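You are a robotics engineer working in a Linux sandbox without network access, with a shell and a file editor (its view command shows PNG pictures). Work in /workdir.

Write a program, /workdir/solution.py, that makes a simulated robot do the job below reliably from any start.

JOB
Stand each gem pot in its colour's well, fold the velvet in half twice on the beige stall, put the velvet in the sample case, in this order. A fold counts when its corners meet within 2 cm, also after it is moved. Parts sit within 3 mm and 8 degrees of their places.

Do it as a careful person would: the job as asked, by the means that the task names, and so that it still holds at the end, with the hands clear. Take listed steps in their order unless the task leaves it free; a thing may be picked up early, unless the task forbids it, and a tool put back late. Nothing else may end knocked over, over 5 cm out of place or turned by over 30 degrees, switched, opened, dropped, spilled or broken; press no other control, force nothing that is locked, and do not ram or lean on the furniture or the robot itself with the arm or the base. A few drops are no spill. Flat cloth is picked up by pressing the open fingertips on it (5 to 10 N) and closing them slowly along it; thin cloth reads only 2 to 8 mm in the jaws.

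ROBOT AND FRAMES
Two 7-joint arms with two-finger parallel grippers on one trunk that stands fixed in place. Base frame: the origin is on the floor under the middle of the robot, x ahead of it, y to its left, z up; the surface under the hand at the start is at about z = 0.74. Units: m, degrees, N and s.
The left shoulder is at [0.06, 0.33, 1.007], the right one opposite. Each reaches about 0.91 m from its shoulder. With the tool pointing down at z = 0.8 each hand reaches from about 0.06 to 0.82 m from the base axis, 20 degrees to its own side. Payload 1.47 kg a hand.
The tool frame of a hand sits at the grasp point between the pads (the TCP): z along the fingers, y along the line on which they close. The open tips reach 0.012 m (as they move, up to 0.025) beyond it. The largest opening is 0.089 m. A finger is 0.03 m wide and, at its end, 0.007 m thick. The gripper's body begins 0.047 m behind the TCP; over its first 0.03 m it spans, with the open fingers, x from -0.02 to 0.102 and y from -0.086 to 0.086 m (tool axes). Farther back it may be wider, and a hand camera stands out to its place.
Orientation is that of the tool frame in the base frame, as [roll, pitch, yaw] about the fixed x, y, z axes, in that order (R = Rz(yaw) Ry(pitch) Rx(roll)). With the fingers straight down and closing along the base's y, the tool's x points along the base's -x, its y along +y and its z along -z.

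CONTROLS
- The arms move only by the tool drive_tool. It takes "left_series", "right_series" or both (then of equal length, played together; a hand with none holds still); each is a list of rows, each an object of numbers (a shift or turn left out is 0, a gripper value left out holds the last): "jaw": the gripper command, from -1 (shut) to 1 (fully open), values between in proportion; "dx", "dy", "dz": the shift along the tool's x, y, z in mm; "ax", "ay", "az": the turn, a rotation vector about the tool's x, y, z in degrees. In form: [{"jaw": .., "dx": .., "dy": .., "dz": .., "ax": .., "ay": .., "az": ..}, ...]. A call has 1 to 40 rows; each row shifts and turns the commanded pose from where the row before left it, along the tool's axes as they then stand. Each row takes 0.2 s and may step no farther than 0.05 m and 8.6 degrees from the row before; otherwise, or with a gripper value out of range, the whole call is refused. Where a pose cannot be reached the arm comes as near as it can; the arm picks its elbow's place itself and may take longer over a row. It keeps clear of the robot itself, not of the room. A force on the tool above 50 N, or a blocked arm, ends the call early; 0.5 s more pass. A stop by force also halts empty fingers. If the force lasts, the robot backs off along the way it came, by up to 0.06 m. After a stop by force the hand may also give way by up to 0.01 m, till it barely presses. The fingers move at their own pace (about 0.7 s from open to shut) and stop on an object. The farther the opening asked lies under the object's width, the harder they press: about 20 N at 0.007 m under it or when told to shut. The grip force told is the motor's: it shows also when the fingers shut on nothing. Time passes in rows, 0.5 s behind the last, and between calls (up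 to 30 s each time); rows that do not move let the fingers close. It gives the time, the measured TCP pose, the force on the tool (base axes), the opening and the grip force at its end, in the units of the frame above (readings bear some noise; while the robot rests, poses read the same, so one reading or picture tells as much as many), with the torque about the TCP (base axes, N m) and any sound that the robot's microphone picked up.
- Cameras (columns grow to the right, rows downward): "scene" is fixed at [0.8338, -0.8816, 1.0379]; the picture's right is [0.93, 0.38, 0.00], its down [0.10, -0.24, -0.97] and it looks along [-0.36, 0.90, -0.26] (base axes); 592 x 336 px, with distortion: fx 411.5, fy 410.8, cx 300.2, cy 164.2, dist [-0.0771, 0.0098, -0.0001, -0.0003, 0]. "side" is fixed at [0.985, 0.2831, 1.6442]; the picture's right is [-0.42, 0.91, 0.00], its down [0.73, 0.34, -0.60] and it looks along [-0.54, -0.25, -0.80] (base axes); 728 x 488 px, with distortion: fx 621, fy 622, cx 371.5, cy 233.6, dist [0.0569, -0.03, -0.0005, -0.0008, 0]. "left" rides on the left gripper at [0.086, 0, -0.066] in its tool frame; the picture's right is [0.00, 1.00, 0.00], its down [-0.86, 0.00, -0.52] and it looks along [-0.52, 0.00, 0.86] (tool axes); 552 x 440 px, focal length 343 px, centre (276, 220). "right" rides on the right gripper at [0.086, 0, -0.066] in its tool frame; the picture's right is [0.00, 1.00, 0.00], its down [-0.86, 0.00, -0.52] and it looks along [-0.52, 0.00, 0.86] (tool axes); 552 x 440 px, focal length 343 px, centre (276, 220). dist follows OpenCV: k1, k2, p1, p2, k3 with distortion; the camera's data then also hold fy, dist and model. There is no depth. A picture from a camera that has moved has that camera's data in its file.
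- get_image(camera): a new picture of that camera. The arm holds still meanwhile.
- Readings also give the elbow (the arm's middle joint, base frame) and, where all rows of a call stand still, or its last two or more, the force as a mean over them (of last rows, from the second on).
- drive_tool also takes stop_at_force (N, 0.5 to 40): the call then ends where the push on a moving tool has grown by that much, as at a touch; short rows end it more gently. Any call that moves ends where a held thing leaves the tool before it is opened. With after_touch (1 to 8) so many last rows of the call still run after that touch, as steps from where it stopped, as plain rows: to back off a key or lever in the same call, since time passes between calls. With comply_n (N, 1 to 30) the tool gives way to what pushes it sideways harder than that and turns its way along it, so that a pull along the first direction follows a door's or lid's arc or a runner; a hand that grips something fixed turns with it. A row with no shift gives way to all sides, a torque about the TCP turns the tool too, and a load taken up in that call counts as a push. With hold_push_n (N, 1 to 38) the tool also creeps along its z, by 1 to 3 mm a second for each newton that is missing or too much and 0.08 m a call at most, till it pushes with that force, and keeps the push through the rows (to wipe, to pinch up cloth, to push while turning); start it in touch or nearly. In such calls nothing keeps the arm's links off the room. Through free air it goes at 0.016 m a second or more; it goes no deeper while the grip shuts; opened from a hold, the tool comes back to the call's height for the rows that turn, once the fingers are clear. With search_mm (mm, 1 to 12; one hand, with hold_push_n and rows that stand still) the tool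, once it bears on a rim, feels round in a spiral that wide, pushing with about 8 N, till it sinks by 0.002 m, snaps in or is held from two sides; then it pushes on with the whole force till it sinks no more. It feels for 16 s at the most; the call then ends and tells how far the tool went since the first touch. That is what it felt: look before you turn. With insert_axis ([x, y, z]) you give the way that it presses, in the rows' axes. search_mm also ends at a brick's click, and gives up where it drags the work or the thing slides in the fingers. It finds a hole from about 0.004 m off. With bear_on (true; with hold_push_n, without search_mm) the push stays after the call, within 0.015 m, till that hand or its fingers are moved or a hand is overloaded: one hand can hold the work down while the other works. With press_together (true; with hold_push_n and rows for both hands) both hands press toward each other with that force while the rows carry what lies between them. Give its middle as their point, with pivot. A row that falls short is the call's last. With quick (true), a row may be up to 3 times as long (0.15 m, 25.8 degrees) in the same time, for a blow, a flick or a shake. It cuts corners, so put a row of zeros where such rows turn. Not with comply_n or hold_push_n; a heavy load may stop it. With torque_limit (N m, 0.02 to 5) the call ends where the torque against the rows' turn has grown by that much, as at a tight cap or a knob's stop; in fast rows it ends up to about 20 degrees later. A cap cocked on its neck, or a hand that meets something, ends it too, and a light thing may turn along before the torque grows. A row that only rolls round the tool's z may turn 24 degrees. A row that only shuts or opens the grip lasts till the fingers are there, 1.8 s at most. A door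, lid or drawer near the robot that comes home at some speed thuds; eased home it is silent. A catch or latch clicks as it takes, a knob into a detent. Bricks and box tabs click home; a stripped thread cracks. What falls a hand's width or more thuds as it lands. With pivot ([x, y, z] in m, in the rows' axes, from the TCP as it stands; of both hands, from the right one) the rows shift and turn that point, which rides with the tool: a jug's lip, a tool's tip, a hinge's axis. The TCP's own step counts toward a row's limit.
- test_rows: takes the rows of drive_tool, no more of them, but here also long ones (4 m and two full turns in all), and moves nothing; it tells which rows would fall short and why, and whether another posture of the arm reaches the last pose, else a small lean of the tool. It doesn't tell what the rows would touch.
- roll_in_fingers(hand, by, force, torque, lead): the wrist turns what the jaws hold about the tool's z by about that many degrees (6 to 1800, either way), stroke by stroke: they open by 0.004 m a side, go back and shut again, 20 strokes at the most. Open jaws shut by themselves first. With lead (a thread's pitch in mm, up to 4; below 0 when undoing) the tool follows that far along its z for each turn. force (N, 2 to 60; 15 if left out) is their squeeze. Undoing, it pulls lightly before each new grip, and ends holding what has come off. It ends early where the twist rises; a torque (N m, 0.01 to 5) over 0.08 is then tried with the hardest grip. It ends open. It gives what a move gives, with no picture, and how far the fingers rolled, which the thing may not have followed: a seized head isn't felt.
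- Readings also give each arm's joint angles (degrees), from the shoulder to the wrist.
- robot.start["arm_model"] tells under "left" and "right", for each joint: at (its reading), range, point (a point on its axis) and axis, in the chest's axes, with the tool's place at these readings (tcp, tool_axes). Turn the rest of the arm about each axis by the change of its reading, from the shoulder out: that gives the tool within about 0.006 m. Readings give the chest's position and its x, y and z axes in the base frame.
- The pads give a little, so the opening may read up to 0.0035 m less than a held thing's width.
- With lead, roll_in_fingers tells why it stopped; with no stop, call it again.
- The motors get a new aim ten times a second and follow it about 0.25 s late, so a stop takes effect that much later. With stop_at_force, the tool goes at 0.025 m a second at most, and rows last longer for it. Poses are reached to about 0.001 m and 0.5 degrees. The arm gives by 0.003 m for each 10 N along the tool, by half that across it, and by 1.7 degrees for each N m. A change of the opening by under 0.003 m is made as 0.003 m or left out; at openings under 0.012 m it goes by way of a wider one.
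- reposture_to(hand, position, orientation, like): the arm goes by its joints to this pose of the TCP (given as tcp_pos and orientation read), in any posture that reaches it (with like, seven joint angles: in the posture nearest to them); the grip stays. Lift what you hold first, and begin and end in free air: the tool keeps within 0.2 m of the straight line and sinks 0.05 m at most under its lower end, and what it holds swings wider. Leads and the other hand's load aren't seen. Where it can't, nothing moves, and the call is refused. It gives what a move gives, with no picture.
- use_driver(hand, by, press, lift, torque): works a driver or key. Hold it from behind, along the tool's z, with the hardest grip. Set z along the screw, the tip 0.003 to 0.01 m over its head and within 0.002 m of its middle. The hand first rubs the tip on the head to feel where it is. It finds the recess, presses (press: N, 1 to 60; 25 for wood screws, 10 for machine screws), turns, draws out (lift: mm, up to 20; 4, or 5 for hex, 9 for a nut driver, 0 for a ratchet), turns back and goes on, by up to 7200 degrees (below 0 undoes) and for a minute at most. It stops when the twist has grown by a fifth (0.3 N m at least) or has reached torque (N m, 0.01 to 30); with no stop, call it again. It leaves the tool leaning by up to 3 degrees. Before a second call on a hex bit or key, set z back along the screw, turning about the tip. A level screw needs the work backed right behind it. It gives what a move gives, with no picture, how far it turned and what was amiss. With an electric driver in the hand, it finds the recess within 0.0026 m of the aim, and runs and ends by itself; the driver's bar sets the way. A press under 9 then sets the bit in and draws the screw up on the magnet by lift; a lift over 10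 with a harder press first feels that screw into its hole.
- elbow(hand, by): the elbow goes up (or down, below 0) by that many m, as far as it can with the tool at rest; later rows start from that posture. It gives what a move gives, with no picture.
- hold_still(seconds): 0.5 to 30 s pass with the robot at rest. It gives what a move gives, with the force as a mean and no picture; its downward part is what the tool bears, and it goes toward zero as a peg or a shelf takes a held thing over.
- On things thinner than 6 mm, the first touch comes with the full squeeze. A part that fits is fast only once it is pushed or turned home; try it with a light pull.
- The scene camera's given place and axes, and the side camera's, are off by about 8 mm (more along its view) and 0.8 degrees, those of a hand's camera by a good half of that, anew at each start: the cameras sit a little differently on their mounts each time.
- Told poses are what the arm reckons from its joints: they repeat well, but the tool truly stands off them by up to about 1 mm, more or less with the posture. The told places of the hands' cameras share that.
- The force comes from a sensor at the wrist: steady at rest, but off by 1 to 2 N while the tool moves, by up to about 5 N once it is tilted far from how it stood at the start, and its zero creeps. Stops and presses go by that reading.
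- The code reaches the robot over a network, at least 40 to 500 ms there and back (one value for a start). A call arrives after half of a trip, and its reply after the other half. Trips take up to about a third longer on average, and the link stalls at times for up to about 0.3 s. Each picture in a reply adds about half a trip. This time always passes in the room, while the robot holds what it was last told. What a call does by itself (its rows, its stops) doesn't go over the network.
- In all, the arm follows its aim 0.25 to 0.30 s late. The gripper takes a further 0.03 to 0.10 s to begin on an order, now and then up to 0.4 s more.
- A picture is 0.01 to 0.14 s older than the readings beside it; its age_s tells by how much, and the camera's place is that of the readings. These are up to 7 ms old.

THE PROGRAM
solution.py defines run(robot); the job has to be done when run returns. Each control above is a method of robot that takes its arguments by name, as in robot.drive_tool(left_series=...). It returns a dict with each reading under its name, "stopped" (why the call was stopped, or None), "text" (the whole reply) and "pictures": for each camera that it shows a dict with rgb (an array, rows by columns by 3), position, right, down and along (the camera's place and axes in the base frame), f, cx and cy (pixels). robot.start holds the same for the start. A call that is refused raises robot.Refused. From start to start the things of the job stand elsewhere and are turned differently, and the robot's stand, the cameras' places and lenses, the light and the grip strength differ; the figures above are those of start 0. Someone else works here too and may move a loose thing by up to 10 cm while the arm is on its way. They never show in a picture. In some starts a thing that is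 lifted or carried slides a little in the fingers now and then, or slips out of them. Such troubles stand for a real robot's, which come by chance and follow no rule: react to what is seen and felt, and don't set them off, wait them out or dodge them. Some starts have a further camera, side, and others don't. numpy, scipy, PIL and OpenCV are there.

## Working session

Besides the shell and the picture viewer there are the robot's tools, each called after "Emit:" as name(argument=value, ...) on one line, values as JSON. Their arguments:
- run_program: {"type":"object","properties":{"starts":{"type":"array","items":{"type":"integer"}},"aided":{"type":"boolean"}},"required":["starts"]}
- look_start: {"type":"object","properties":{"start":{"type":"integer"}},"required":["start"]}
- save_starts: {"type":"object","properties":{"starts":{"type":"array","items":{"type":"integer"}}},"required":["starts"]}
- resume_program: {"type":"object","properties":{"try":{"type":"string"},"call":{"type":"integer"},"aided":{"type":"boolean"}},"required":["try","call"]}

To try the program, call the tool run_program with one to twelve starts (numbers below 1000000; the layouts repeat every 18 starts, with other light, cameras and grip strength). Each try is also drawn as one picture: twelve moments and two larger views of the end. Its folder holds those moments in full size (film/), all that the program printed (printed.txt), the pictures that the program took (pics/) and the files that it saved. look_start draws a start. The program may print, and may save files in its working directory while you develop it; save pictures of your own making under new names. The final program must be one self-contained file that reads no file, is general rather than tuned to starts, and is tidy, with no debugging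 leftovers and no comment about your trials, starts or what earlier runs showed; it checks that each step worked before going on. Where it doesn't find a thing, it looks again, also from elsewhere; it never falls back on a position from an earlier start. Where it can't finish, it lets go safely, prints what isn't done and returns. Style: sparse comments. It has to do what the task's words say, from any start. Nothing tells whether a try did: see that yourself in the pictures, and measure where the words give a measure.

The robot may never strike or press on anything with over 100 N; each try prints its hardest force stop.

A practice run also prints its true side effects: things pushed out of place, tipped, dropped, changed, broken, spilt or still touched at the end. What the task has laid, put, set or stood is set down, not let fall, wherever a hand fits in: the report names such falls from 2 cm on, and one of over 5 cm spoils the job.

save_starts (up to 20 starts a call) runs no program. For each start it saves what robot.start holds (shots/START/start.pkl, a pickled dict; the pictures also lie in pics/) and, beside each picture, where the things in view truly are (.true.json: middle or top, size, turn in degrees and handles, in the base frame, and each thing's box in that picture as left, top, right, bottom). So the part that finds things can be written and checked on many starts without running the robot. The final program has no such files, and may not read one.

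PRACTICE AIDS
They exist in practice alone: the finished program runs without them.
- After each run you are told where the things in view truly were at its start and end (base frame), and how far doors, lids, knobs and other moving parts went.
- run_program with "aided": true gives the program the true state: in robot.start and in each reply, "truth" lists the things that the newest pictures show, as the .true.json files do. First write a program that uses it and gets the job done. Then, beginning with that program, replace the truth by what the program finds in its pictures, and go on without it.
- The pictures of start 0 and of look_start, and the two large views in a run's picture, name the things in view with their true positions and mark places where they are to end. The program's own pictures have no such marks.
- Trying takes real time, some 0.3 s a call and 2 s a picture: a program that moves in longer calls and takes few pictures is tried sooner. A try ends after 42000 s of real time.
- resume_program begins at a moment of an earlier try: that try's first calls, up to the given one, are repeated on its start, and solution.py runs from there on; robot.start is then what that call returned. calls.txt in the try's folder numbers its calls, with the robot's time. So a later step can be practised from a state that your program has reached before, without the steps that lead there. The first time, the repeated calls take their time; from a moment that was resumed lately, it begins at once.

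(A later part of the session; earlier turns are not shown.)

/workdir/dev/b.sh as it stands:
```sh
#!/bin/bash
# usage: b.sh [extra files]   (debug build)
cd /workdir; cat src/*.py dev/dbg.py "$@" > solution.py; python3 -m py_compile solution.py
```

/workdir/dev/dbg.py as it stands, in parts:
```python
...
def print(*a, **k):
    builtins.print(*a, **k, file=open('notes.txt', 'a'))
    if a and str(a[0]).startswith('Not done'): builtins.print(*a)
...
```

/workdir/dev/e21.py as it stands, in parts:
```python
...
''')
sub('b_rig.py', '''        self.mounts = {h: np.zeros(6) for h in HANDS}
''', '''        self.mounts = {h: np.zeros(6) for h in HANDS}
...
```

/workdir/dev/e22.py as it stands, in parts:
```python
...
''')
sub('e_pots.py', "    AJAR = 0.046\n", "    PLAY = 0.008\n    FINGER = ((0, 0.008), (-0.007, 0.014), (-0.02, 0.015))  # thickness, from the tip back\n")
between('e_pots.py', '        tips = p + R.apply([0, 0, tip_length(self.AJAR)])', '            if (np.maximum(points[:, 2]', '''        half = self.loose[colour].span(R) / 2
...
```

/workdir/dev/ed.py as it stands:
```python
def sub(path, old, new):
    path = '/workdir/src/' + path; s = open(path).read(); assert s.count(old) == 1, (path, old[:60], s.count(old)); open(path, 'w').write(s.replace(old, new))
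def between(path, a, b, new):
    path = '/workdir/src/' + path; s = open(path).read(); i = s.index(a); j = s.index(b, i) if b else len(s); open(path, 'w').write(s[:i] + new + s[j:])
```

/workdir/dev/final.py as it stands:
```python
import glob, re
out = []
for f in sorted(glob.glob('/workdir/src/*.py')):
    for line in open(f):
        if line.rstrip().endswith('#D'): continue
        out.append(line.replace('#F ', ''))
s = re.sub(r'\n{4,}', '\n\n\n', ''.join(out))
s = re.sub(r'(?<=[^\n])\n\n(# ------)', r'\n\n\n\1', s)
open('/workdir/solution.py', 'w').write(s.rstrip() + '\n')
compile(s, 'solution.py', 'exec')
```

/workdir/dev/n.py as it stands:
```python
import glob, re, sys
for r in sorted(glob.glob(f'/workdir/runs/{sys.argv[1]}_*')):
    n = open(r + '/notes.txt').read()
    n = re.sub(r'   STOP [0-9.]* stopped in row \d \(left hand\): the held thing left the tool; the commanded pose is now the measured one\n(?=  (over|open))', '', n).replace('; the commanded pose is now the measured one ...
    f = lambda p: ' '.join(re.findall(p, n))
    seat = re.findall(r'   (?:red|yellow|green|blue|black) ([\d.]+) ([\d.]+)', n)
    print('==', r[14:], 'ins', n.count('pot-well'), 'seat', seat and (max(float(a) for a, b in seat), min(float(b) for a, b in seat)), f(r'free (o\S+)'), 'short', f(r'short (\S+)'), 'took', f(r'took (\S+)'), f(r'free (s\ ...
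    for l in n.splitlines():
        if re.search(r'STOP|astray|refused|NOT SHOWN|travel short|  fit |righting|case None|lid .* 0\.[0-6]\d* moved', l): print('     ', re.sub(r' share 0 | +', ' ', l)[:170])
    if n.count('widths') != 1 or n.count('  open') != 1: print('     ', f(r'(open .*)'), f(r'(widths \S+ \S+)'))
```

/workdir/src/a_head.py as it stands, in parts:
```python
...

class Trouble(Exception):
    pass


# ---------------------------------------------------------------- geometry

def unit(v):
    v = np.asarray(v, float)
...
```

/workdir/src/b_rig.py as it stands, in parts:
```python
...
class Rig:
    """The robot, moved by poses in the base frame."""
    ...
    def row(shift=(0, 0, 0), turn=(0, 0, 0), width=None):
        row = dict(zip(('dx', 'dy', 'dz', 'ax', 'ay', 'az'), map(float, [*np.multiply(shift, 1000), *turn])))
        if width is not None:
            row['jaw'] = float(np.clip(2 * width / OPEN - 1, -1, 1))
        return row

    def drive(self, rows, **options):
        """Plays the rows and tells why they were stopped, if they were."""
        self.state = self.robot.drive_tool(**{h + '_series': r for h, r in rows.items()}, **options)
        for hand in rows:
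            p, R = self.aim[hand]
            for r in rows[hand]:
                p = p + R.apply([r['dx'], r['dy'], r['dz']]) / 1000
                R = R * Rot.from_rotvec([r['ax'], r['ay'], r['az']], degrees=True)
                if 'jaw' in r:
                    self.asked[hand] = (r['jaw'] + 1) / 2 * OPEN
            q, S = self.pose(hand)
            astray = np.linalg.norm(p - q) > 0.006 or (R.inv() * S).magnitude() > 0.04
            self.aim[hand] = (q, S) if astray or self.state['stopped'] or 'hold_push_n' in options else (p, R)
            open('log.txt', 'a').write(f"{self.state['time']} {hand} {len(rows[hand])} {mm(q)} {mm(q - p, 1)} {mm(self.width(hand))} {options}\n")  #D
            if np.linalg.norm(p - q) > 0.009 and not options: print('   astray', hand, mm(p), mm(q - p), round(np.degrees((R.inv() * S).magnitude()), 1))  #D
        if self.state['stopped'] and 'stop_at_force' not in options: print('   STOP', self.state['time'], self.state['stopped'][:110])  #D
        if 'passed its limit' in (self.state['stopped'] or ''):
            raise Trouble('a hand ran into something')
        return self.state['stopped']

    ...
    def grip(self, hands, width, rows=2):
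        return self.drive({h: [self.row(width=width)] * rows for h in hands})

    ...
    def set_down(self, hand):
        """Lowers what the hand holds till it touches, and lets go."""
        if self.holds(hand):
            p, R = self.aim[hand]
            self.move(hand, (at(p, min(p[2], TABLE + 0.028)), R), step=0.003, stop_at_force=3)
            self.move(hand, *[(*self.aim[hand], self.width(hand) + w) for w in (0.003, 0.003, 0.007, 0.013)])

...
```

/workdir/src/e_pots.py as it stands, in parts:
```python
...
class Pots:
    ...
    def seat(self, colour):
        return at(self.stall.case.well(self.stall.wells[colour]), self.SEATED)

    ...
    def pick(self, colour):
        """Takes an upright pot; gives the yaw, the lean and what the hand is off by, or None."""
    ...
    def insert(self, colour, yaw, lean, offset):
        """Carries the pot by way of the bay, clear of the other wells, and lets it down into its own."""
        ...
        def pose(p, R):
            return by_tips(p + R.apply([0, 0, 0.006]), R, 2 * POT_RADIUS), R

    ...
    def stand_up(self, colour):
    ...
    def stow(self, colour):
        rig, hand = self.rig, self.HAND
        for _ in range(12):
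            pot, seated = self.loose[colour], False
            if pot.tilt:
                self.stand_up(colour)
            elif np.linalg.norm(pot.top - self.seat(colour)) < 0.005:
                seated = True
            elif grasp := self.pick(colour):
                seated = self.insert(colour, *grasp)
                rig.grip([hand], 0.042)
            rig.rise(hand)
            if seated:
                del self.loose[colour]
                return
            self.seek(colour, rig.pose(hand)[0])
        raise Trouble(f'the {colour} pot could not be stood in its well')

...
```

Emit:
run_program(starts=[2018,5061,5077,5052,5089,5076,5086,5066,5001,5017,5047,5054], aided=true)

```text
start 2018: the program ran to its end; ended at 633 s after 302 calls; force stops 0; side effects: none; picture: runs/077_start2018/film.png
truly, at the start (base frame, m): red gem pot middle [0.62, -0.119, 0.757], turned -50.0 degrees; yellow gem pot middle [0.426, -0.132, 0.757], turned -62.0 degrees; green gem pot middle [0.451, 0.004, 0.757], turned -163.0 degrees; blue gem pot middle [0.722, -0.057, 0.757], turned -49.0 degrees; black gem pot middle [0.51, -0.049, 0.757], turned 79.0 degrees; velvet middle [0.549, 0.227, 0.74], its own corners [[0.398, 0.408, 0.741], [0.371, 0.086, 0.741], [0.693, 0.053, 0.742], [0.719, 0.376, 0.741]], 100% lying open; beige stall top [0.635, 0.01, 0.74], turned -90.0 degrees; sample case top [0.53, -0.305, 0.746], turned -90.0 degrees; sample case middle [0.498, -0.305, 0.755], turned -90.0 degrees
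truly, at the end (base frame, m): red gem pot middle [0.388, -0.21, 0.763], turned 135.0 degrees; yellow gem pot middle [0.387, -0.257, 0.763], turned -62.0 degrees; green gem pot middle [0.387, -0.305, 0.763], turned -163.0 degrees; blue gem pot middle [0.387, -0.352, 0.763], turned -109.0 degrees; black gem pot middle [0.387, -0.398, 0.763], turned 117.0 degrees; velvet middle [0.528, -0.304, 0.75], its own corners [[0.451, -0.224, 0.752], [0.45, -0.233, 0.747], [0.45, -0.226, 0.749], [0.456, -0.227, 0.749]], 26% lying open; beige stall top [0.635, 0.01, 0.74], turned -90.0 degrees; sample case top [0.53, -0.305, 0.746], turned -90.0 degrees; sample case middle [0.498, -0.305, 0.755], turned -90.0 degrees

start 5061: the program ran to its end; ended at 486 s after 240 calls; force stops 0; side effects: none; picture: runs/077_start5061/film.png
truly, at the start (base frame, m): red gem pot middle [0.69, -0.01, 0.757], turned -22.0 degrees; yellow gem pot middle [0.434, -0.118, 0.757], turned -145.0 degrees; green gem pot middle [0.633, -0.008, 0.757], turned -17.0 degrees; blue gem pot middle [0.638, -0.117, 0.757], turned 22.0 degrees; black gem pot middle [0.579, -0.045, 0.757], turned 1.0 degrees; velvet middle [0.672, 0.196, 0.74], its own corners [[0.459, 0.299, 0.741], [0.568, -0.006, 0.741], [0.874, 0.097, 0.742], [0.765, 0.401, 0.741]], 100% lying open; beige stall top [0.735, 0.01, 0.74], turned -90.0 degrees; sample case top [0.63, -0.305, 0.746], turned -90.0 degrees; sample case middle [0.598, -0.305, 0.755], turned -90.0 degrees
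truly, at the end (base frame, m): red gem pot middle [0.487, -0.211, 0.763], turned -82.0 degrees; yellow gem pot middle [0.487, -0.259, 0.763], turned -145.0 degrees; green gem pot middle [0.488, -0.305, 0.763], turned -17.0 degrees; blue gem pot middle [0.488, -0.353, 0.763], turned -21.0 degrees; black gem pot middle [0.488, -0.399, 0.763], turned 16.0 degrees; velvet middle [0.63, -0.304, 0.75], its own corners [[0.55, -0.225, 0.752], [0.556, -0.23, 0.747], [0.554, -0.224, 0.748], [0.56, -0.224, 0.749]], 26% lying open; beige stall top [0.735, 0.01, 0.74], turned -90.0 degrees; sample case top [0.63, -0.305, 0.746], turned -90.0 degrees; sample case middle [0.598, -0.305, 0.755], turned -90.0 degrees

start 5077: the program ran to its end; ended at 528 s after 270 calls; force stops 0; side effects: none; picture: runs/077_start5077/film.png
truly, at the start (base frame, m): red gem pot middle [0.37, -0.108, 0.757], turned 71.0 degrees; yellow gem pot middle [0.388, -0.017, 0.757], turned 141.0 degrees; green gem pot middle [0.284, -0.004, 0.757], turned -135.0 degrees; blue gem pot middle [0.645, -0.116, 0.757], turned -135.0 degrees; black gem pot middle [0.588, -0.078, 0.757], turned 169.0 degrees; velvet middle [0.49, 0.246, 0.74], its own corners [[0.351, 0.437, 0.741], [0.303, 0.117, 0.741], [0.622, 0.063, 0.742], [0.669, 0.383, 0.741]], 100% lying open; beige stall top [0.585, 0.01, 0.74], turned -90.0 degrees; sample case top [0.48, -0.305, 0.746], turned -90.0 degrees; sample case middle [0.448, -0.305, 0.755], turned -90.0 degrees
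truly, at the end (base frame, m): red gem pot middle [0.337, -0.211, 0.763], turned -72.0 degrees; yellow gem pot middle [0.337, -0.259, 0.763], turned 136.0 degrees; green gem pot middle [0.337, -0.305, 0.763], turned -135.0 degrees; blue gem pot middle [0.336, -0.352, 0.763], turned -135.0 degrees; black gem pot middle [0.336, -0.399, 0.763], turned 170.0 degrees; velvet middle [0.48, -0.306, 0.75], its own corners [[0.403, -0.232, 0.752], [0.401, -0.231, 0.747], [0.402, -0.224, 0.749], [0.407, -0.232, 0.749]], 28% lying open; beige stall top [0.585, 0.01, 0.74], turned -90.0 degrees; sample case top [0.48, -0.306, 0.746], turned -90.0 degrees; sample case middle [0.448, -0.306, 0.755], turned -90.0 degrees

start 5052: the program ran to its end; ended at 396 s after 192 calls; force stops 0; side effects: none; picture: runs/077_start5052/film.png
truly, at the start (base frame, m): red gem pot middle [0.531, -0.157, 0.757], turned -53.0 degrees; yellow gem pot middle [0.364, -0.097, 0.757], turned -3.0 degrees; green gem pot middle [0.422, -0.102, 0.757], turned 77.0 degrees; blue gem pot middle [0.418, -0.191, 0.757], turned 154.0 degrees; black gem pot middle [0.568, -0.096, 0.757], turned -64.0 degrees; velvet middle [0.459, 0.165, 0.74], its own corners [[0.295, 0.335, 0.741], [0.292, 0.011, 0.741], [0.615, 0.002, 0.742], [0.618, 0.325, 0.741]], 100% lying open; beige stall top [0.535, -0.04, 0.74], turned -90.0 degrees; sample case top [0.43, -0.355, 0.746], turned -90.0 degrees; sample case middle [0.398, -0.355, 0.755], turned -90.0 degrees; bracelet roll middle [0.82, -0.04, 0.776], turned -91.0 degrees
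truly, at the end (base frame, m): red gem pot middle [0.288, -0.26, 0.763], turned -53.0 degrees; yellow gem pot middle [0.288, -0.307, 0.763], turned -4.0 degrees; green gem pot middle [0.288, -0.354, 0.763], turned 32.0 degrees; blue gem pot middle [0.287, -0.401, 0.763], turned 154.0 degrees; black gem pot middle [0.287, -0.449, 0.763], turned -64.0 degrees; velvet middle [0.426, -0.352, 0.75], its own corners [[0.351, -0.268, 0.751], [0.354, -0.278, 0.747], [0.353, -0.272, 0.749], [0.355, -0.272, 0.749]], 26% lying open; beige stall top [0.535, -0.04, 0.74], turned -90.0 degrees; sample case top [0.43, -0.355, 0.746], turned -90.0 degrees; sample case middle [0.398, -0.355, 0.755], turned -90.0 degrees

start 5089: the program ran to its end; ended at 434 s after 200 calls; force stops 0; side effects: none; picture: runs/077_start5089/film.png
truly, at the start (base frame, m): red gem pot middle [0.412, -0.092, 0.757], turned -159.0 degrees; yellow gem pot middle [0.388, 0.006, 0.757], turned -83.0 degrees; green gem pot middle [0.476, -0.086, 0.757], turned 120.0 degrees; blue gem pot middle [0.577, -0.032, 0.757], turned 16.0 degrees; black gem pot middle [0.601, -0.134, 0.757], turned 156.0 degrees; velvet middle [0.43, 0.221, 0.74], its own corners [[0.241, 0.363, 0.741], [0.288, 0.043, 0.741], [0.608, 0.084, 0.742], [0.561, 0.404, 0.741]], 100% lying open; beige stall top [0.585, 0.01, 0.74], turned -90.0 degrees; sample case top [0.48, -0.305, 0.746], turned -90.0 degrees; sample case middle [0.448, -0.305, 0.755], turned -90.0 degrees
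truly, at the end (base frame, m): red gem pot middle [0.337, -0.211, 0.763], turned -159.0 degrees; yellow gem pot middle [0.338, -0.258, 0.763], turned -83.0 degrees; green gem pot middle [0.338, -0.305, 0.763], turned 120.0 degrees; blue gem pot middle [0.338, -0.352, 0.763], turned 16.0 degrees; black gem pot middle [0.338, -0.4, 0.763], turned 155.0 degrees; velvet middle [0.48, -0.305, 0.75], its own corners [[0.401, -0.226, 0.751], [0.405, -0.234, 0.747], [0.402, -0.227, 0.749], [0.408, -0.228, 0.749]], 26% lying open; beige stall top [0.585, 0.01, 0.74], turned -90.0 degrees; sample case top [0.48, -0.305, 0.746], turned -90.0 degrees; sample case middle [0.448, -0.305, 0.755], turned -90.0 degrees

start 5076: the program ran to its end; ended at 65 s after 40 calls; force stops 1, the hardest at 50 N; side effects: none; picture: runs/077_start5076/film.png
truly, at the start (base frame, m): red gem pot middle [0.438, -0.116, 0.757], turned 13.0 degrees; yellow gem pot middle [0.518, -0.004, 0.757], turned 174.0 degrees; green gem pot middle [0.558, -0.113, 0.757], turned 95.0 degrees; blue gem pot middle [0.67, -0.032, 0.757], turned -133.0 degrees; black gem pot middle [0.489, -0.057, 0.757], turned 158.0 degrees; velvet middle [0.636, 0.237, 0.74], its own corners [[0.438, 0.367, 0.741], [0.506, 0.05, 0.741], [0.823, 0.112, 0.742], [0.755, 0.428, 0.741]], 100% lying open; beige stall top [0.735, 0.01, 0.74], turned -90.0 degrees; sample case top [0.63, -0.305, 0.746], turned -90.0 degrees; sample case middle [0.598, -0.305, 0.755], turned -90.0 degrees
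truly, at the end (base frame, m): red gem pot middle [0.487, -0.211, 0.763], turned 8.0 degrees; yellow gem pot middle [0.518, -0.004, 0.757], turned 174.0 degrees; green gem pot middle [0.558, -0.113, 0.757], turned 95.0 degrees; blue gem pot middle [0.67, -0.032, 0.757], turned -133.0 degrees; black gem pot middle [0.489, -0.057, 0.757], turned 158.0 degrees; velvet middle [0.636, 0.237, 0.74], its own corners [[0.438, 0.367, 0.741], [0.506, 0.05, 0.741], [0.823, 0.112, 0.742], [0.755, 0.428, 0.741]], 100% lying open; beige stall top [0.735, 0.01, 0.74], turned -90.0 degrees; sample case top [0.63, -0.305, 0.746], turned -90.0 degrees; sample case middle [0.598, -0.305, 0.755], turned -90.0 degrees
Not done: standing the gem pots in their wells, the first fold, the second fold, putting the velvet in the case (a hand ran into something).

start 5086: the program ran to its end; ended at 477 s after 193 calls; force stops 0; side effects: none; picture: runs/077_start5086/film.png
truly, at the start (base frame, m): red gem pot middle [0.687, 0.049, 0.757], turned -117.0 degrees; yellow gem pot middle [0.487, -0.008, 0.757], turned -77.0 degrees; green gem pot middle [0.338, -0.052, 0.757], turned 94.0 degrees; blue gem pot middle [0.422, 0.111, 0.757], turned 75.0 degrees; black gem pot middle [0.508, 0.088, 0.757], turned -22.0 degrees; velvet middle [0.495, 0.316, 0.74], its own corners [[0.314, 0.468, 0.741], [0.344, 0.146, 0.741], [0.666, 0.17, 0.742], [0.636, 0.492, 0.741]], 100% lying open; beige stall top [0.635, 0.11, 0.74], turned -90.0 degrees; sample case top [0.53, -0.205, 0.746], turned -90.0 degrees; sample case middle [0.498, -0.205, 0.755], turned -90.0 degrees
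truly, at the end (base frame, m): red gem pot middle [0.388, -0.11, 0.763], turned 153.0 degrees; yellow gem pot middle [0.387, -0.157, 0.763], turned -77.0 degrees; green gem pot middle [0.388, -0.204, 0.763], turned 94.0 degrees; blue gem pot middle [0.388, -0.252, 0.763], turned 75.0 degrees; black gem pot middle [0.388, -0.299, 0.763], turned -22.0 degrees; velvet middle [0.529, -0.204, 0.75], its own corners [[0.453, -0.124, 0.752], [0.452, -0.132, 0.747], [0.451, -0.126, 0.749], [0.457, -0.127, 0.75]], 27% lying open; beige stall top [0.635, 0.11, 0.74], turned -90.0 degrees; sample case top [0.53, -0.205, 0.746], turned -90.0 degrees; sample case middle [0.498, -0.205, 0.755], turned -90.0 degrees

start 5066: the program ran to its end; ended at 403 s after 190 calls; force stops 0; side effects: none; picture: runs/077_start5066/film.png
truly, at the start (base frame, m): red gem pot middle [0.665, -0.123, 0.757], turned 55.0 degrees; yellow gem pot middle [0.542, -0.105, 0.757], turned -120.0 degrees; green gem pot middle [0.478, -0.105, 0.757], turned -88.0 degrees; blue gem pot middle [0.314, -0.049, 0.757], turned -63.0 degrees; black gem pot middle [0.454, -0.003, 0.757], turned 90.0 degrees; velvet middle [0.508, 0.232, 0.74], its own corners [[0.336, 0.394, 0.741], [0.347, 0.071, 0.741], [0.67, 0.076, 0.742], [0.658, 0.4, 0.741]], 100% lying open; beige stall top [0.585, 0.01, 0.74], turned -90.0 degrees; sample case top [0.48, -0.305, 0.746], turned -90.0 degrees; sample case middle [0.448, -0.305, 0.755], turned -90.0 degrees; bracelet roll middle [0.87, -0.38, 0.776], turned -89.0 degrees
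truly, at the end (base frame, m): red gem pot middle [0.338, -0.211, 0.763], turned 55.0 degrees; yellow gem pot middle [0.338, -0.258, 0.763], turned -120.0 degrees; green gem pot middle [0.338, -0.304, 0.763], turned -88.0 degrees; blue gem pot middle [0.338, -0.352, 0.763], turned -63.0 degrees; black gem pot middle [0.338, -0.4, 0.763], turned 90.0 degrees; velvet middle [0.479, -0.305, 0.75], its own corners [[0.403, -0.224, 0.75], [0.401, -0.235, 0.747], [0.4, -0.229, 0.748], [0.406, -0.23, 0.749]], 27% lying open; beige stall top [0.585, 0.01, 0.74], turned -90.0 degrees; sample case top [0.48, -0.305, 0.746], turned -90.0 degrees; sample case middle [0.448, -0.305, 0.755], turned -90.0 degrees

start 5001: the program ran to its end; ended at 440 s after 218 calls; force stops 0; side effects: none; picture: runs/077_start5001/film.png
truly, at the start (base frame, m): red gem pot middle [0.466, -0.101, 0.757], turned -52.0 degrees; yellow gem pot middle [0.445, -0.166, 0.757], turned 130.0 degrees; green gem pot middle [0.353, -0.092, 0.757], turned 88.0 degrees; blue gem pot middle [0.326, -0.035, 0.757], turned 72.0 degrees; black gem pot middle [0.55, -0.117, 0.757], turned -51.0 degrees; velvet middle [0.403, 0.168, 0.74], its own corners [[0.25, 0.348, 0.741], [0.227, 0.025, 0.741], [0.548, -0.004, 0.742], [0.572, 0.318, 0.741]], 100% lying open; beige stall top [0.535, -0.04, 0.74], turned -90.0 degrees; sample case top [0.43, -0.355, 0.746], turned -90.0 degrees; sample case middle [0.398, -0.355, 0.755], turned -90.0 degrees
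truly, at the end (base frame, m): red gem pot middle [0.287, -0.261, 0.763], turned -51.0 degrees; yellow gem pot middle [0.286, -0.308, 0.763], turned 130.0 degrees; green gem pot middle [0.287, -0.354, 0.763], turned 87.0 degrees; blue gem pot middle [0.286, -0.401, 0.763], turned 72.0 degrees; black gem pot middle [0.286, -0.448, 0.763], turned -50.0 degrees; velvet middle [0.43, -0.353, 0.75], its own corners [[0.351, -0.278, 0.752], [0.354, -0.279, 0.747], [0.352, -0.274, 0.749], [0.358, -0.277, 0.749]], 27% lying open; beige stall top [0.535, -0.04, 0.74], turned -90.0 degrees; sample case top [0.43, -0.355, 0.746], turned -90.0 degrees; sample case middle [0.398, -0.355, 0.755], turned -90.0 degrees

start 5017: the program ran to its end; ended at 429 s after 197 calls; force stops 0; side effects: none; picture: runs/077_start5017/film.png
truly, at the start (base frame, m): red gem pot middle [0.412, -0.092, 0.757], turned -159.0 degrees; yellow gem pot middle [0.388, 0.006, 0.757], turned -83.0 degrees; green gem pot middle [0.476, -0.086, 0.757], turned 120.0 degrees; blue gem pot middle [0.577, -0.032, 0.757], turned 16.0 degrees; black gem pot middle [0.601, -0.134, 0.757], turned 156.0 degrees; velvet middle [0.43, 0.221, 0.74], its own corners [[0.241, 0.363, 0.741], [0.288, 0.043, 0.741], [0.608, 0.084, 0.742], [0.561, 0.404, 0.741]], 100% lying open; beige stall top [0.585, 0.01, 0.74], turned -90.0 degrees; sample case top [0.48, -0.305, 0.746], turned -90.0 degrees; sample case middle [0.448, -0.305, 0.755], turned -90.0 degrees
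truly, at the end (base frame, m): red gem pot middle [0.338, -0.211, 0.763], turned -157.0 degrees; yellow gem pot middle [0.338, -0.258, 0.763], turned -82.0 degrees; green gem pot middle [0.337, -0.304, 0.763], turned 120.0 degrees; blue gem pot middle [0.338, -0.351, 0.763], turned 16.0 degrees; black gem pot middle [0.338, -0.398, 0.763], turned 156.0 degrees; velvet middle [0.479, -0.304, 0.75], its own corners [[0.4, -0.224, 0.752], [0.403, -0.233, 0.747], [0.401, -0.227, 0.748], [0.406, -0.227, 0.749]], 26% lying open; beige stall top [0.585, 0.01, 0.74], turned -90.0 degrees; sample case top [0.48, -0.305, 0.746], turned -90.0 degrees; sample case middle [0.448, -0.305, 0.755], turned -90.0 degrees

start 5047: the program ran to its end; ended at 582 s after 275 calls; force stops 0; side effects: none; picture: runs/077_start5047/film.png
truly, at the start (base frame, m): red gem pot middle [0.553, -0.074, 0.757], turned -138.0 degrees; yellow gem pot middle [0.466, -0.109, 0.757], turned 13.0 degrees; green gem pot middle [0.491, -0.2, 0.757], turned -8.0 degrees; blue gem pot middle [0.371, -0.101, 0.757], turned 75.0 degrees; black gem pot middle [0.612, -0.199, 0.757], turned -77.0 degrees; velvet middle [0.481, 0.211, 0.74], its own corners [[0.383, 0.426, 0.741], [0.272, 0.122, 0.741], [0.573, 0.005, 0.741], [0.684, 0.309, 0.741]], 100% lying open; beige stall top [0.585, -0.04, 0.74], turned -90.0 degrees; sample case top [0.48, -0.355, 0.746], turned -90.0 degrees; sample case middle [0.448, -0.355, 0.755], turned -90.0 degrees
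truly, at the end (base frame, m): red gem pot middle [0.337, -0.261, 0.763], turned -137.0 degrees; yellow gem pot middle [0.337, -0.308, 0.763], turned 17.0 degrees; green gem pot middle [0.338, -0.355, 0.763], turned -8.0 degrees; blue gem pot middle [0.338, -0.401, 0.763], turned 76.0 degrees; black gem pot middle [0.337, -0.449, 0.763], turned -81.0 degrees; velvet middle [0.48, -0.354, 0.75], its own corners [[0.404, -0.277, 0.752], [0.401, -0.283, 0.747], [0.4, -0.276, 0.748], [0.41, -0.276, 0.749]], 27% lying open; beige stall top [0.585, -0.04, 0.74], turned -90.0 degrees; sample case top [0.48, -0.355, 0.746], turned -90.0 degrees; sample case middle [0.448, -0.355, 0.755], turned -90.0 degrees

start 5054: the program ran to its end; ended at 850 s after 357 calls; force stops 0; side effects: none; picture: runs/077_start5054/film.png
truly, at the start (base frame, m): red gem pot middle [0.548, -0.095, 0.757], turned -148.0 degrees; yellow gem pot middle [0.379, -0.052, 0.757], turned 45.0 degrees; green gem pot middle [0.478, 0.017, 0.757], turned -8.0 degrees; blue gem pot middle [0.395, 0.032, 0.757], turned 175.0 degrees; black gem pot middle [0.573, -0.002, 0.757], turned -45.0 degrees; velvet middle [0.469, 0.314, 0.74], its own corners [[0.378, 0.532, 0.741], [0.257, 0.232, 0.741], [0.554, 0.105, 0.742], [0.675, 0.405, 0.741]], 100% lying open; beige stall top [0.585, 0.06, 0.74], turned -90.0 degrees; sample case top [0.48, -0.255, 0.746], turned -90.0 degrees; sample case middle [0.448, -0.255, 0.755], turned -90.0 degrees
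truly, at the end (base frame, m): red gem pot middle [0.338, -0.16, 0.763], turned 54.0 degrees; yellow gem pot middle [0.338, -0.207, 0.763], turned 45.0 degrees; green gem pot middle [0.338, -0.255, 0.763], turned -5.0 degrees; blue gem pot middle [0.337, -0.302, 0.763], turned 174.0 degrees; black gem pot middle [0.338, -0.349, 0.763], turned -148.0 degrees; velvet middle [0.48, -0.257, 0.75], its own corners [[0.403, -0.179, 0.752], [0.402, -0.188, 0.747], [0.404, -0.172, 0.748], [0.41, -0.178, 0.749]], 27% lying open; beige stall top [0.585, 0.06, 0.74], turned -90.0 degrees; sample case top [0.48, -0.255, 0.746], turned -90.0 degrees; sample case middle [0.448, -0.255, 0.755], turned -90.0 degrees
```

```bash
cd /workdir; sed -i 's/|righting|/|righting|clasp|/' dev/n.py; python3 dev/n.py 077; cat runs/077_start5076/notes.txt; tail -12 runs/077_start5076/log.txt; cp -r runs/077_start5054 runs/077_start5076 runs/077_start5047 keep/
```

```text
== 077_start2018 ins 6 seat (2.0, 0.78) o[-2,-2] short 11 3 took 2.4 12.0 s[0,-2,3,-1] t[-1,3,2,-3] SP 6 s[-4,5,-1,0] t[2,2,2,-5] SP 10 s[-4,6,-2,-1] t[1,2,2,-4] SP 10 [81,92][-98,-77][84,83][-87,-84] 
      yellow -90 0 lid [-0.0, -0.7] 0.69 moved 1
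       astray right [388, -192, 828] [173, -31, 0] 0.2
       STOP 82.0 stopped in row 10 (right hand): the held thing left the tool
       fit red [604, -260, 763] tilt 178 to -43 | err [0, 0, 0] [1, 0, -1] true tilt 180 yaw -173.0
       righting 180 -> 100 -90 8 [-0.34 0. -0.94]
       STOP 112.5 stopped in row 20 (right hand): the held thing left the tool
       fit red [474, -219, 762] tilt 87 to 105 | err [0, -1, 1] [0, -1, 0] true tilt 90 yaw -166.0
       fit red [473, -218, 762] tilt 86 to 103 | err [-1, 0, 1] [-1, 0, 0] true tilt 90 yaw -166.0
       righting 90 -> 90 90 8 [ 0. 0. -1.]
       astray right [529, -307, 830] [-17, 26, 0] 3.7
       STOP 151.6 stopped in row 7 (right hand): the held thing left the tool
       fit red [507, -273, 760] tilt 91 to -80 | err [0, 0, -1] [0, 0, 0] true tilt 90 yaw -169.0
       righting 90 -> 10 -90 8 [-0.34 0. -0.94]
       fit red [529, -303, 761] tilt 3 to -52 | err [-1, 0, -2] [-1, 0, -1] true tilt 0 yaw 135.0
      black -90 0 lid [1.0, -4.8] 0.24 moved 7
       fit black [508, -49, 755] tilt 13 to -15 | err [-2, 0, -2] [0, 0, -1] true tilt 0 yaw 79.0
       astray right [384, -380, 828] [109, 122, 0] 0.2
       STOP 263.2 stopped in row 11 (right hand): the held thing left the tool
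       fit black [500, -242, 760] tilt 86 to -88 | err [0, 0, -1] [0, 0, 0] true tilt 90 yaw -179.0
       righting 90 -> 10 -90 8 [-0.34 0. -0.94]
       fit black [526, -303, 761] tilt 14 to -3 | err [-3, 0, -2] [0, 0, -1] true tilt 0 yaw 119.0
== 077_start5001 ins 7 seat (1.2, 0.65) o[-2,-1] short left 13 6 took 2.4 11.6 s[0,-2,4,-2] t[-2,2,2,-3] SP 8 s[0,2,-3,0] t[1,-1,2,-4] SP 7 s[1,2,-3,0] t[3,0,2,-4] SP 8 [84,104][-90,-78][86,87][-85,-85] 
       slant 55 refused left [229, 437, 967] from [310, 478, 870]
       refused left [229, 437, 967] from [320, 492, 894]
       refused left [229, 437, 967] from [328, 504, 913]
       travel short left [229, 437, 967] None
== 077_start5017 ins 6 seat (1.4, 0.68) o[-2,-3] short 12 0 took 2.3 12.0 s[2,-4,2,0] t[-1,3,0,-3] SP 8 s[-4,5,-1,-1] t[3,-1,2,-4] SP 11 s[-4,5,-1,-1] t[3,0,2,-3] SP 11 [79,86][-91,-85][85,84][-84,-85] 
== 077_start5047 ins 8 seat (7.1, 0.0) o[-3,1] short 13 7 took 2.3 10.5 s[-1,-1,4,-2] t[0,2,2,-3] SP 9 s[-1,6,-3,-3] t[-1,3,3,-6] SP 12 s[-1,5,-2,-2] t[0,3,4,-6] SP 12 [74,96][-92,-78][86,87][-84,-86] 
       STOP 89.8 stopped in row 2 (right hand): the held thing left the tool
       fit black [337, -447, 766] tilt 56 to 94 | err [1, 0, -1] [1, 0, -1] true tilt 56 yaw -69.0
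       righting 56 -> 0 90 8 [ 0. 0. -1.]
       fit black [480, -353, 762] tilt 3 to -37 | err [0, 1, -1] [0, 0, -1] true tilt 0 yaw -81.0
       astray right [338, -429, 827] [75, 15, 1] 0.1
       STOP 165.3 stopped in row 8 (right hand): the held thing left the tool
       fit black [452, -376, 761] tilt 5 to -47 | err [-1, 2, -2] [0, 1, -1] true tilt 0 yaw -81.0
      yellow -90 0 lid [2.5, 42.8] 0.0 moved 7
       fit yellow [456, -161, 756] tilt 1 to 20 | err [0, 1, -1] [1, 1, -1] true tilt 0 yaw 18.0
== 077_start5052 ins 5 seat (1.6, 0.53) o[0,-1] short left 14 0 took 2.4 12.1 s[2,-4,2,0] t[-1,2,1,-1] SP 8 s[-5,6,-1,-1] t[2,-1,0,-2] SP 11 s[-5,6,-1,-1] t[2,-1,0,-2] SP 11 [82,88][-91,-80][82,88][-91,-80] 
       slant 55 refused left [231, 437, 966] from [309, 475, 870]
       refused left [231, 437, 966] from [319, 490, 894]
       refused left [231, 437, 966] from [328, 502, 913]
       travel short left [231, 437, 966] None
== 077_start5054 ins 5 seat (1.5, 0.67) o[-3,1] short 21 6 took 2.4 8.0 s[-2,0,5,-2] t[-1,2,3,-4] SP 10 s[-1,9,-8,-1] t[2,3,1,-5] SP 16 s[0,9,-7,-1] t[2,3,1,-5] SP 16 [79,83][-95,-89][86,84][-88,-90] 
       astray right [337, -141, 827] [212, 9, 0] 0.0
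       STOP 61.1 stopped in row 4 (right hand): the held thing left the tool
       fit red [583, -82, 756] tilt 90 to 20 | err [0, -1, 1] [0, -1, 0] true tilt 90 yaw -69.0
       fit red [583, -82, 755] tilt 87 to 20 | err [0, -1, 0] [0, -1, 0] true tilt 90 yaw -69.0
       righting 90 -> 10 -90 8 [-0.34 0. -0.94]
       astray right [480, -238, 830] [10, 13, 0] 10.7
       STOP 107.3 stopped in row 20 (right hand): the held thing left the tool
       fit red [427, -184, 761] tilt 83 to 148 | err [0, 0, 0] [0, 0, 0] true tilt 90 yaw 58.0
       fit red [427, -184, 760] tilt 85 to 148 | err [0, 0, -1] [0, 0, 0] true tilt 90 yaw 58.0
       righting 90 -> 10 90 -3 [-0.34 0. -0.94]
       fit red [480, -258, 761] tilt 1 to 139 | err [0, 0, -2] [0, 0, -1] true tilt 0 yaw 54.0
      black -90 0 lid [-320.6, -71.6] 0.0 moved 8
       fit black [574, -3, 756] tilt 2 to -167 | err [1, -1, -1] [0, -1, -1] true tilt 0 yaw -45.0
       fit black [570, -2, 755] tilt 16 to -5 | err [-3, 0, -2] [0, 0, -1] true tilt 0 yaw -45.0
       astray right [336, -329, 827] [233, 284, 1] 0.5
       STOP 340.0 stopped in row 4 (right hand): the held thing left the tool
       fit black [602, 2, 755] tilt 90 to 5 | err [0, 0, 0] [0, 0, 0] true tilt 90 yaw -84.0
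       righting 90 -> 20 -90 8 [-0.17 0. -0.98]
       fit black [481, -247, 761] tilt 8 to 131 | err [1, -1, -2] [0, 0, -1] true tilt 0 yaw -148.0
      green -90 0 lid [0.7, -6.7] 0.27 moved 4
       fit green [478, 17, 756] tilt 1 to -32 | err [0, 0, -1] [1, 0, -1] true tilt 0 yaw -8.0
       fit green [408, -46, 756] tilt 3 to -27 | err [-1, 0, -1] [0, 0, -1] true tilt 0 yaw -5.0
       fit green [409, -45, 755] tilt 4 to -54 | err [0, 1, -2] [0, 0, -1] true tilt 0 yaw -5.0
       STOP 842.5 stopped in row 4 (right hand): the held thing left the tool
== 077_start5061 ins 7 seat (1.4, 0.63) o[-2,-1] short 13 3 took 2.4 11.6 s[-1,-1,4,-2] t[-1,3,2,-4] SP 8 s[0,4,-1,-2] t[4,-1,1,-4] SP 9 s[-1,4,-2,-2] t[5,-1,1,-5] SP 10 [74,101][-101,-75][86,82][-84,-84] 
       fit blue [722, -109, 755] tilt 3 to 106 | err [0, 0, -2] [0, 0, -1] true tilt 0 yaw 24.0
       fit blue [723, -107, 758] tilt 12 to -116 | err [1, 2, 1] [0, 0, -1] true tilt 0 yaw 24.0
== 077_start5066 ins 5 seat (1.3, 0.71) o[-2,-1] short 13 1 took 2.4 11.6 s[1,-3,2,-1] t[-1,3,2,-3] SP 7 s[-6,6,0,1] t[-1,1,3,-4] SP 13 s[-5,6,0,1] t[0,2,3,-3] SP 12 [79,86][-87,-80][84,82][-83,-84] 
== 077_start5076 ins 1 seat []  short  took    Not done: standing the gem pots in their wells, the first fold, the second fold, putting the velvet in the case (a hand ran into something).
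       
== 077_start5077 ins 6 seat (8.2, 0.0) o[0,-1] short 13 2 took 2.3 10.6 s[0,-2,4,-3] t[-3,4,3,-3] SP 9 s[2,1,-6,2] t[0,2,3,-4] SP 11 s[2,1,-6,2] t[0,2,1,-4] SP 9 [82,112][-97,-74][85,88][-86,-85] 
       astray right [338, -191, 828] [41, 43, 0] 0.3
       STOP 79.7 stopped in row 4 (right hand): the held thing left the tool
       fit red [388, -88, 755] tilt 91 to 49 | err [0, 0, 0] [0, 0, 0] true tilt 90 yaw 138.0
       fit red [388, -88, 755] tilt 87 to 48 | err [0, 0, 0] [0, 0, 0] true tilt 90 yaw 138.0
       righting 90 -> 10 -90 8 [-0.34 0. -0.94]
       fit red [480, -299, 761] tilt 3 to -26 | err [-1, 1, -2] [-1, 0, -1] true tilt 0 yaw -72.0
       astray right [338, -380, 827] [34, 0, 0] 0.1
       STOP 193.5 stopped in row 20 (right hand): the held thing left the tool
       fit black [411, -365, 761] tilt 1 to 156 | err [0, 0, -2] [0, 0, -1] true tilt 0 yaw 170.0
      yellow -90 0 lid [-1.6, -3.4] 0.33 moved 7
       fit yellow [387, -17, 756] tilt 1 to 9 | err [-1, 0, -1] [-1, 0, -1] true tilt 0 yaw 141.0
== 077_start5086 ins 5 seat (1.3, 0.76) o[-1,-2] short 13 1 took 2.6 11.6 s[2,-4,2,1] t[-3,4,3,-3] SP 10 s[-4,5,-1,0] t[-1,2,2,-3] SP 10 s[-3,5,-1,0] t[0,1,2,-4] SP 9 [80,86][-91,-81][83,83][-88,-84] 
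== 077_start5089 ins 6 seat (1.4, 0.69) o[-2,-1] short 14 0 took 2.4 12.0 s[1,-3,3,0] t[-1,3,2,-3] SP 7 s[-4,6,-1,0] t[2,-1,3,-3] SP 11 s[-3,5,-2,-1] t[3,-1,2,-4] SP 10 [85,86][-83,-80][85,82][-85,-85] 
rims [-101, 924, 0] 180.0 90.3
red -90 0 lid [0.6, -0.7] 1.0 moved 1
   carried ([0, 0, 24], 0) 0.03   case ([-0.0, -0.2], np.float64(0.2)) was [1.3, 0.6]
   pot-well [0.3, 0.0] Not done: standing the gem pots in their wells, the first fold, the second fold, putting the velvet in the case (a hand ran into something).
45.6 right 16 [439, -117, 781] [0.0, -0.2, 0.5] 45 {'stop_at_force': 5}
47.4 right 4 [439, -117, 781] [0.0, -0.1, 0.0] 30 {}
50.8 right 14 [488, -190, 828] [-0.1, 0.3, -0.4] 30 {}
52.3 right 3 [487, -211, 827] [0.3, 0.8, -0.6] 30 {}
53.9 right 5 [486, -211, 808] [-0.2, 0.8, -0.3] 30 {}
54.7 right 1 [487, -212, 807] [0.5, -0.2, -0.5] 30 {}
55.5 right 1 [487, -212, 809] [0.3, -0.1, 0.7] 30 {}
57.5 right 23 [487, -212, 804] [0.6, -0.2, 21.6] 30 {'stop_at_force': 3}
58.3 right 12 [487, -211, 806] [-0.2, 0.5, 37.9] 20 {'stop_at_force': 3}
59.9 right 4 [486, -212, 803] [-0.9, -0.9, -2.6] 32 {}
61.0 right 2 [487, -212, 868] [-0.2, -0.7, -1.6] 32 {}
65.0 right 2 [360, -550, 990] [-0.5, -0.1, 0.0] 89 {}
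```

```bash
cd /workdir; sed -n 30,38p runs/077_start5076/calls.txt
cat > dev/r13.py <<'E'
def run(robot):
    rig = Rig(robot)
    p, R = rig.pose('right')
    r = robot.drive_tool(right_series=[rig.row((0, 0, 0.00115))] * 23, stop_at_force=3)
    builtins.print(r['text'][:900])
    for k in range(2):
        r = robot.hold_still(seconds=0.5); builtins.print(r['time'], r['right_wrist_force'], r['right_width'], r['right_tcp_pos'])
    r = robot.get_image(camera='right')
    builtins.print([t for t in r['truth'] if 'red' in t['name']])
E
dev/b.sh dev/r13.py
```

```text
30 50.9 s get_image
31 52.3 s drive_tool
32 53.9 s drive_tool
33 54.7 s drive_tool
34 55.5 s drive_tool
35 57.5 s drive_tool
36 58.3 s drive_tool
37 59.9 s drive_tool
38 61.0 s drive_tool
```

Emit:
resume_program(try="077_start5076", call=34, aided=true)

```text
start 5076: the program ran to its end; ended at 61 s after 4 calls; force stops 0; side effects: pot carnelian is still touched; picture: runs/078_start5076/film.png
truly, at the start (base frame, m): red gem pot middle [0.438, -0.116, 0.757], turned 13.0 degrees; yellow gem pot middle [0.518, -0.004, 0.757], turned 174.0 degrees; green gem pot middle [0.558, -0.113, 0.757], turned 95.0 degrees; blue gem pot middle [0.67, -0.032, 0.757], turned -133.0 degrees; black gem pot middle [0.489, -0.057, 0.757], turned 158.0 degrees; velvet middle [0.636, 0.237, 0.74], its own corners [[0.438, 0.367, 0.741], [0.506, 0.05, 0.741], [0.823, 0.112, 0.742], [0.755, 0.428, 0.741]], 100% lying open; beige stall top [0.735, 0.01, 0.74], turned -90.0 degrees; sample case top [0.63, -0.305, 0.746], turned -90.0 degrees; sample case middle [0.598, -0.305, 0.755], turned -90.0 degrees
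truly, at the end (base frame, m): red gem pot middle [0.487, -0.211, 0.763], turned 9.0 degrees; yellow gem pot middle [0.518, -0.004, 0.757], turned 174.0 degrees; green gem pot middle [0.558, -0.113, 0.757], turned 95.0 degrees; blue gem pot middle [0.67, -0.032, 0.757], turned -133.0 degrees; black gem pot middle [0.489, -0.057, 0.757], turned 158.0 degrees; velvet middle [0.636, 0.237, 0.74], its own corners [[0.438, 0.367, 0.741], [0.506, 0.05, 0.741], [0.823, 0.112, 0.742], [0.755, 0.428, 0.741]], 100% lying open; beige stall top [0.735, 0.01, 0.74], turned -90.0 degrees; sample case top [0.63, -0.305, 0.746], turned -90.0 degrees; sample case middle [0.598, -0.305, 0.755], turned -90.0 degrees
time: 59.0
left_tcp_pos: [0.3599, 0.5499, 0.9901]
left_orientation: [-179.9, -0.2, 59.9]
left_wrist_force: [0.1, 0.7, 0.1]
left_moment: [-0.11, 0.02, 0.0]
left_width: 0.0888
left_grasp_force: 0.0
left_joint angles: [-36.6, -19.8, 0.3, 133.0, 0.0, 66.7, 23.7]
left_elbow: [0.0201, 0.3001, 1.3002]
right_tcp_pos: [0.4872, -0.2117, 0.7955]
right_orientation: [-179.9, 0.1, -90.2]
right_wrist_force: [-0.3, -0.1, 0.3]
right_moment: [0.02, -0.05, 0.01]
right_width: 0.0296
right_grasp_force: 24.1
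right_joint angles: [20.1, 11.8, -4.6, 134.3, 1.8, 33.8, 104.3]
right_elbow: [0.166, -0.2961, 1.283]
right joints allow a turn about the tool's z of: [110.0, -320.0]
chest position: [0.0002, 0.0001, 1.007]
chest axes: [[1.0, 0.0, 0.0], [0.0, 1.0, 0.0], [0.0, 0.0, 1.0]]
stopped in row 15 (right hand): the force on the tool changed by as much as was asked; the commanded pose now lies on the row's line, as f
60.1 [-0.3, -0.1, 0.2] 0.0296 [0.4872, -0.2117, 0.7955]
61.2 [-0.2, -0.1, 0.1] 0.0296 [0.4872, -0.2117, 0.7955]
[{'name': 'red gem pot', 'centre': [0.487, -0.211, 0.763], 'size': [0.03, 0.03, 0.034], 'yaw': 9.0, 'tilt': 0, 'foot_top_z': [0.746, 0.78]}]
```

```bash
cd /workdir/dev; cat > e23.py <<'E'
from ed import *
sub('a_head.py', '''class Trouble(Exception):
    pass
''', '''class Trouble(Exception):
    pass


class Bump(Trouble):
    pass
''')
sub('b_rig.py', '''        if 'passed its limit' in (self.state['stopped'] or ''):
            raise Trouble(''', '''        if 'passed its limit' in (self.state['stopped'] or '') and 'stop_at_force' not in options:
            raise Bump(''')
sub('e_pots.py', '''            if pot.tilt:
                self.stand_up(colour)
            elif np.linalg.norm(pot.top - self.seat(colour)) < 0.005:
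                seated = True
            elif grasp := self.pick(colour):
                seated = self.insert(colour, *grasp)
                rig.grip([hand], 0.042)
''', '''            try:
                if pot.tilt:
                    self.stand_up(colour)
                elif np.linalg.norm(pot.top - self.seat(colour)) < 0.005:
                    seated = True
                elif grasp := self.pick(colour):
                    seated = self.insert(colour, *grasp)
                    rig.grip([hand], 0.04)
            except Bump:
                rig.set_down(hand)
''')
E
python3 e23.py; cd ..; grep -h "right 2 .* 4[0-9] {}" runs/077_start5086/log.txt | head; grep -h -B1 -A1 hold_push_n runs/077_start5061/log.txt | cut -c1-100 | head -24; for r in runs/077*; do grep -h "^[a-z]* -\?[0-9]* [0-9]* lid" $r/notes.txt | awk '{printf "%s/%s ", $2,$3}'; echo; done
```

```text
78.5 right 2 [388, -205, 787] [-0.1, 0.0, 0.0] 42 {}
112.1 right 2 [387, -158, 787] [0.0, 0.0, 0.0] 42 {}
148.2 right 2 [388, -108, 790] [-0.1, 0.0, 0.0] 42 {}
183.1 right 2 [388, -299, 787] [-0.1, -0.1, 0.0] 42 {}
218.4 right 2 [388, -252, 787] [-0.1, 0.0, -0.1] 42 {}
284.9 right 2 [430, 16, 871] [-0.7, 0.8, 0.6] 40 {}
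65.6 right 22 [488, -258, 797] [0.2, 0.6, 15.5] 30 {'stop_at_force': 3}
68.8 right 12 [488, -258, 795] [0.2, -0.1, -2.5] 30 {'hold_push_n': 5, 'insert_axis': [0.0, -1.22464
70.1 right 3 [486, -259, 800] [-0.2, -0.4, 0.0] 30 {}
--
75.6 right 16 [487, -259, 787] [0.1, -0.5, 5.1] 30 {'stop_at_force': 3}
78.7 right 12 [487, -259, 787] [0.1, 0.1, 0.0] 30 {'hold_push_n': 5, 'insert_axis': [0.0, -1.2246467
80.0 right 2 [487, -260, 784] [-0.1, -0.4, -2.6] 42 {}
--
142.9 right 22 [487, -350, 788] [0.3, -0.6, 4.6] 30 {'stop_at_force': 3}
146.0 right 12 [487, -350, 788] [0.4, 0.2, 0.0] 30 {'hold_push_n': 5, 'insert_axis': [-0.20791169081
147.8 right 2 [487, -350, 788] [0.0, 0.0, 0.0] 42 {}
--
171.5 right 22 [488, -399, 797] [0.8, 0.9, 15.2] 30 {'stop_at_force': 3}
174.6 right 12 [488, -399, 789] [-0.1, 0.1, -8.0] 30 {'hold_push_n': 5, 'insert_axis': [0.0, -1.2246
175.9 right 2 [488, -399, 789] [0.0, 0.0, 0.0] 42 {}
--
202.0 right 22 [487, -209, 788] [0.2, -0.8, 4.5] 30 {'stop_at_force': 3}
205.2 right 12 [488, -209, 788] [0.5, 0.3, 0.0] 30 {'hold_push_n': 5, 'insert_axis': [-0.20791169081
206.9 right 2 [488, -209, 788] [-0.1, 0.1, 0.0] 42 {}
--
230.9 right 23 [489, -306, 798] [0.9, 0.2, 16.2] 30 {'stop_at_force': 3}
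234.0 right 12 [489, -306, 798] [-0.2, 0.0, -0.2] 30 {'hold_push_n': 5, 'insert_axis': [0.0, -1.2246
235.3 right 3 [487, -306, 800] [-0.2, 0.0, -2.7] 30 {}
239.0 right 16 [488, -306, 786] [0.2, -0.2, 4.5] 30 {'stop_at_force': 3}
-90/0 -90/0 -90/0 -90/0 -90/0 -90/0 -30/12 -90/0 
-90/0 -90/0 -90/0 -90/0 -90/0 
-90/0 -90/0 -90/0 -90/0 -90/0 
-90/0 -90/0 -90/0 -90/0 -90/0 -90/0 -90/0 -90/0 
-90/0 -90/0 -45/0 -90/0 -90/0 
-90/0 -90/0 -90/0 -90/0 -90/0 -90/0 -90/0 -90/0 -90/0 -90/0 
-90/0 -90/0 -45/12 -105/0 -30/12 -90/0 
-90/0 -90/0 -90/0 -90/0 -90/0 
-90/0 
-90/0 -90/0 -90/0 -90/0 -90/0 -90/0 -90/0 -90/0 
-90/0 -90/0 0/12 -90/0 -90/0 
-90/0 -90/0 -90/0 -90/0 -90/0 
```

```bash
cd /workdir; sed -i 's/rig.grip(\[hand\], 0.04)$/rig.grip([hand], 0.042)/' src/e_pots.py; python3 dev/final.py; python3 dev/lint.py; cp solution.py dev/final_079.py; wc -l solution.py; cat dev/last.sh
```

```text
undefined set()
long []
['        print(f\'Not done: {", ".join(todo)} ({why}).\')']
1482 solution.py
#!/bin/bash
cd /workdir; date +%T; r=$(ls -d runs/* | tail -1); cat $r/notes.txt; cat $r/printed.txt | tail -5; python3 dev/mont.py /tmp/m.png ${2:-4} ${3:-420} $(ls $r/pics/*.png | tail -${1:-8})
```

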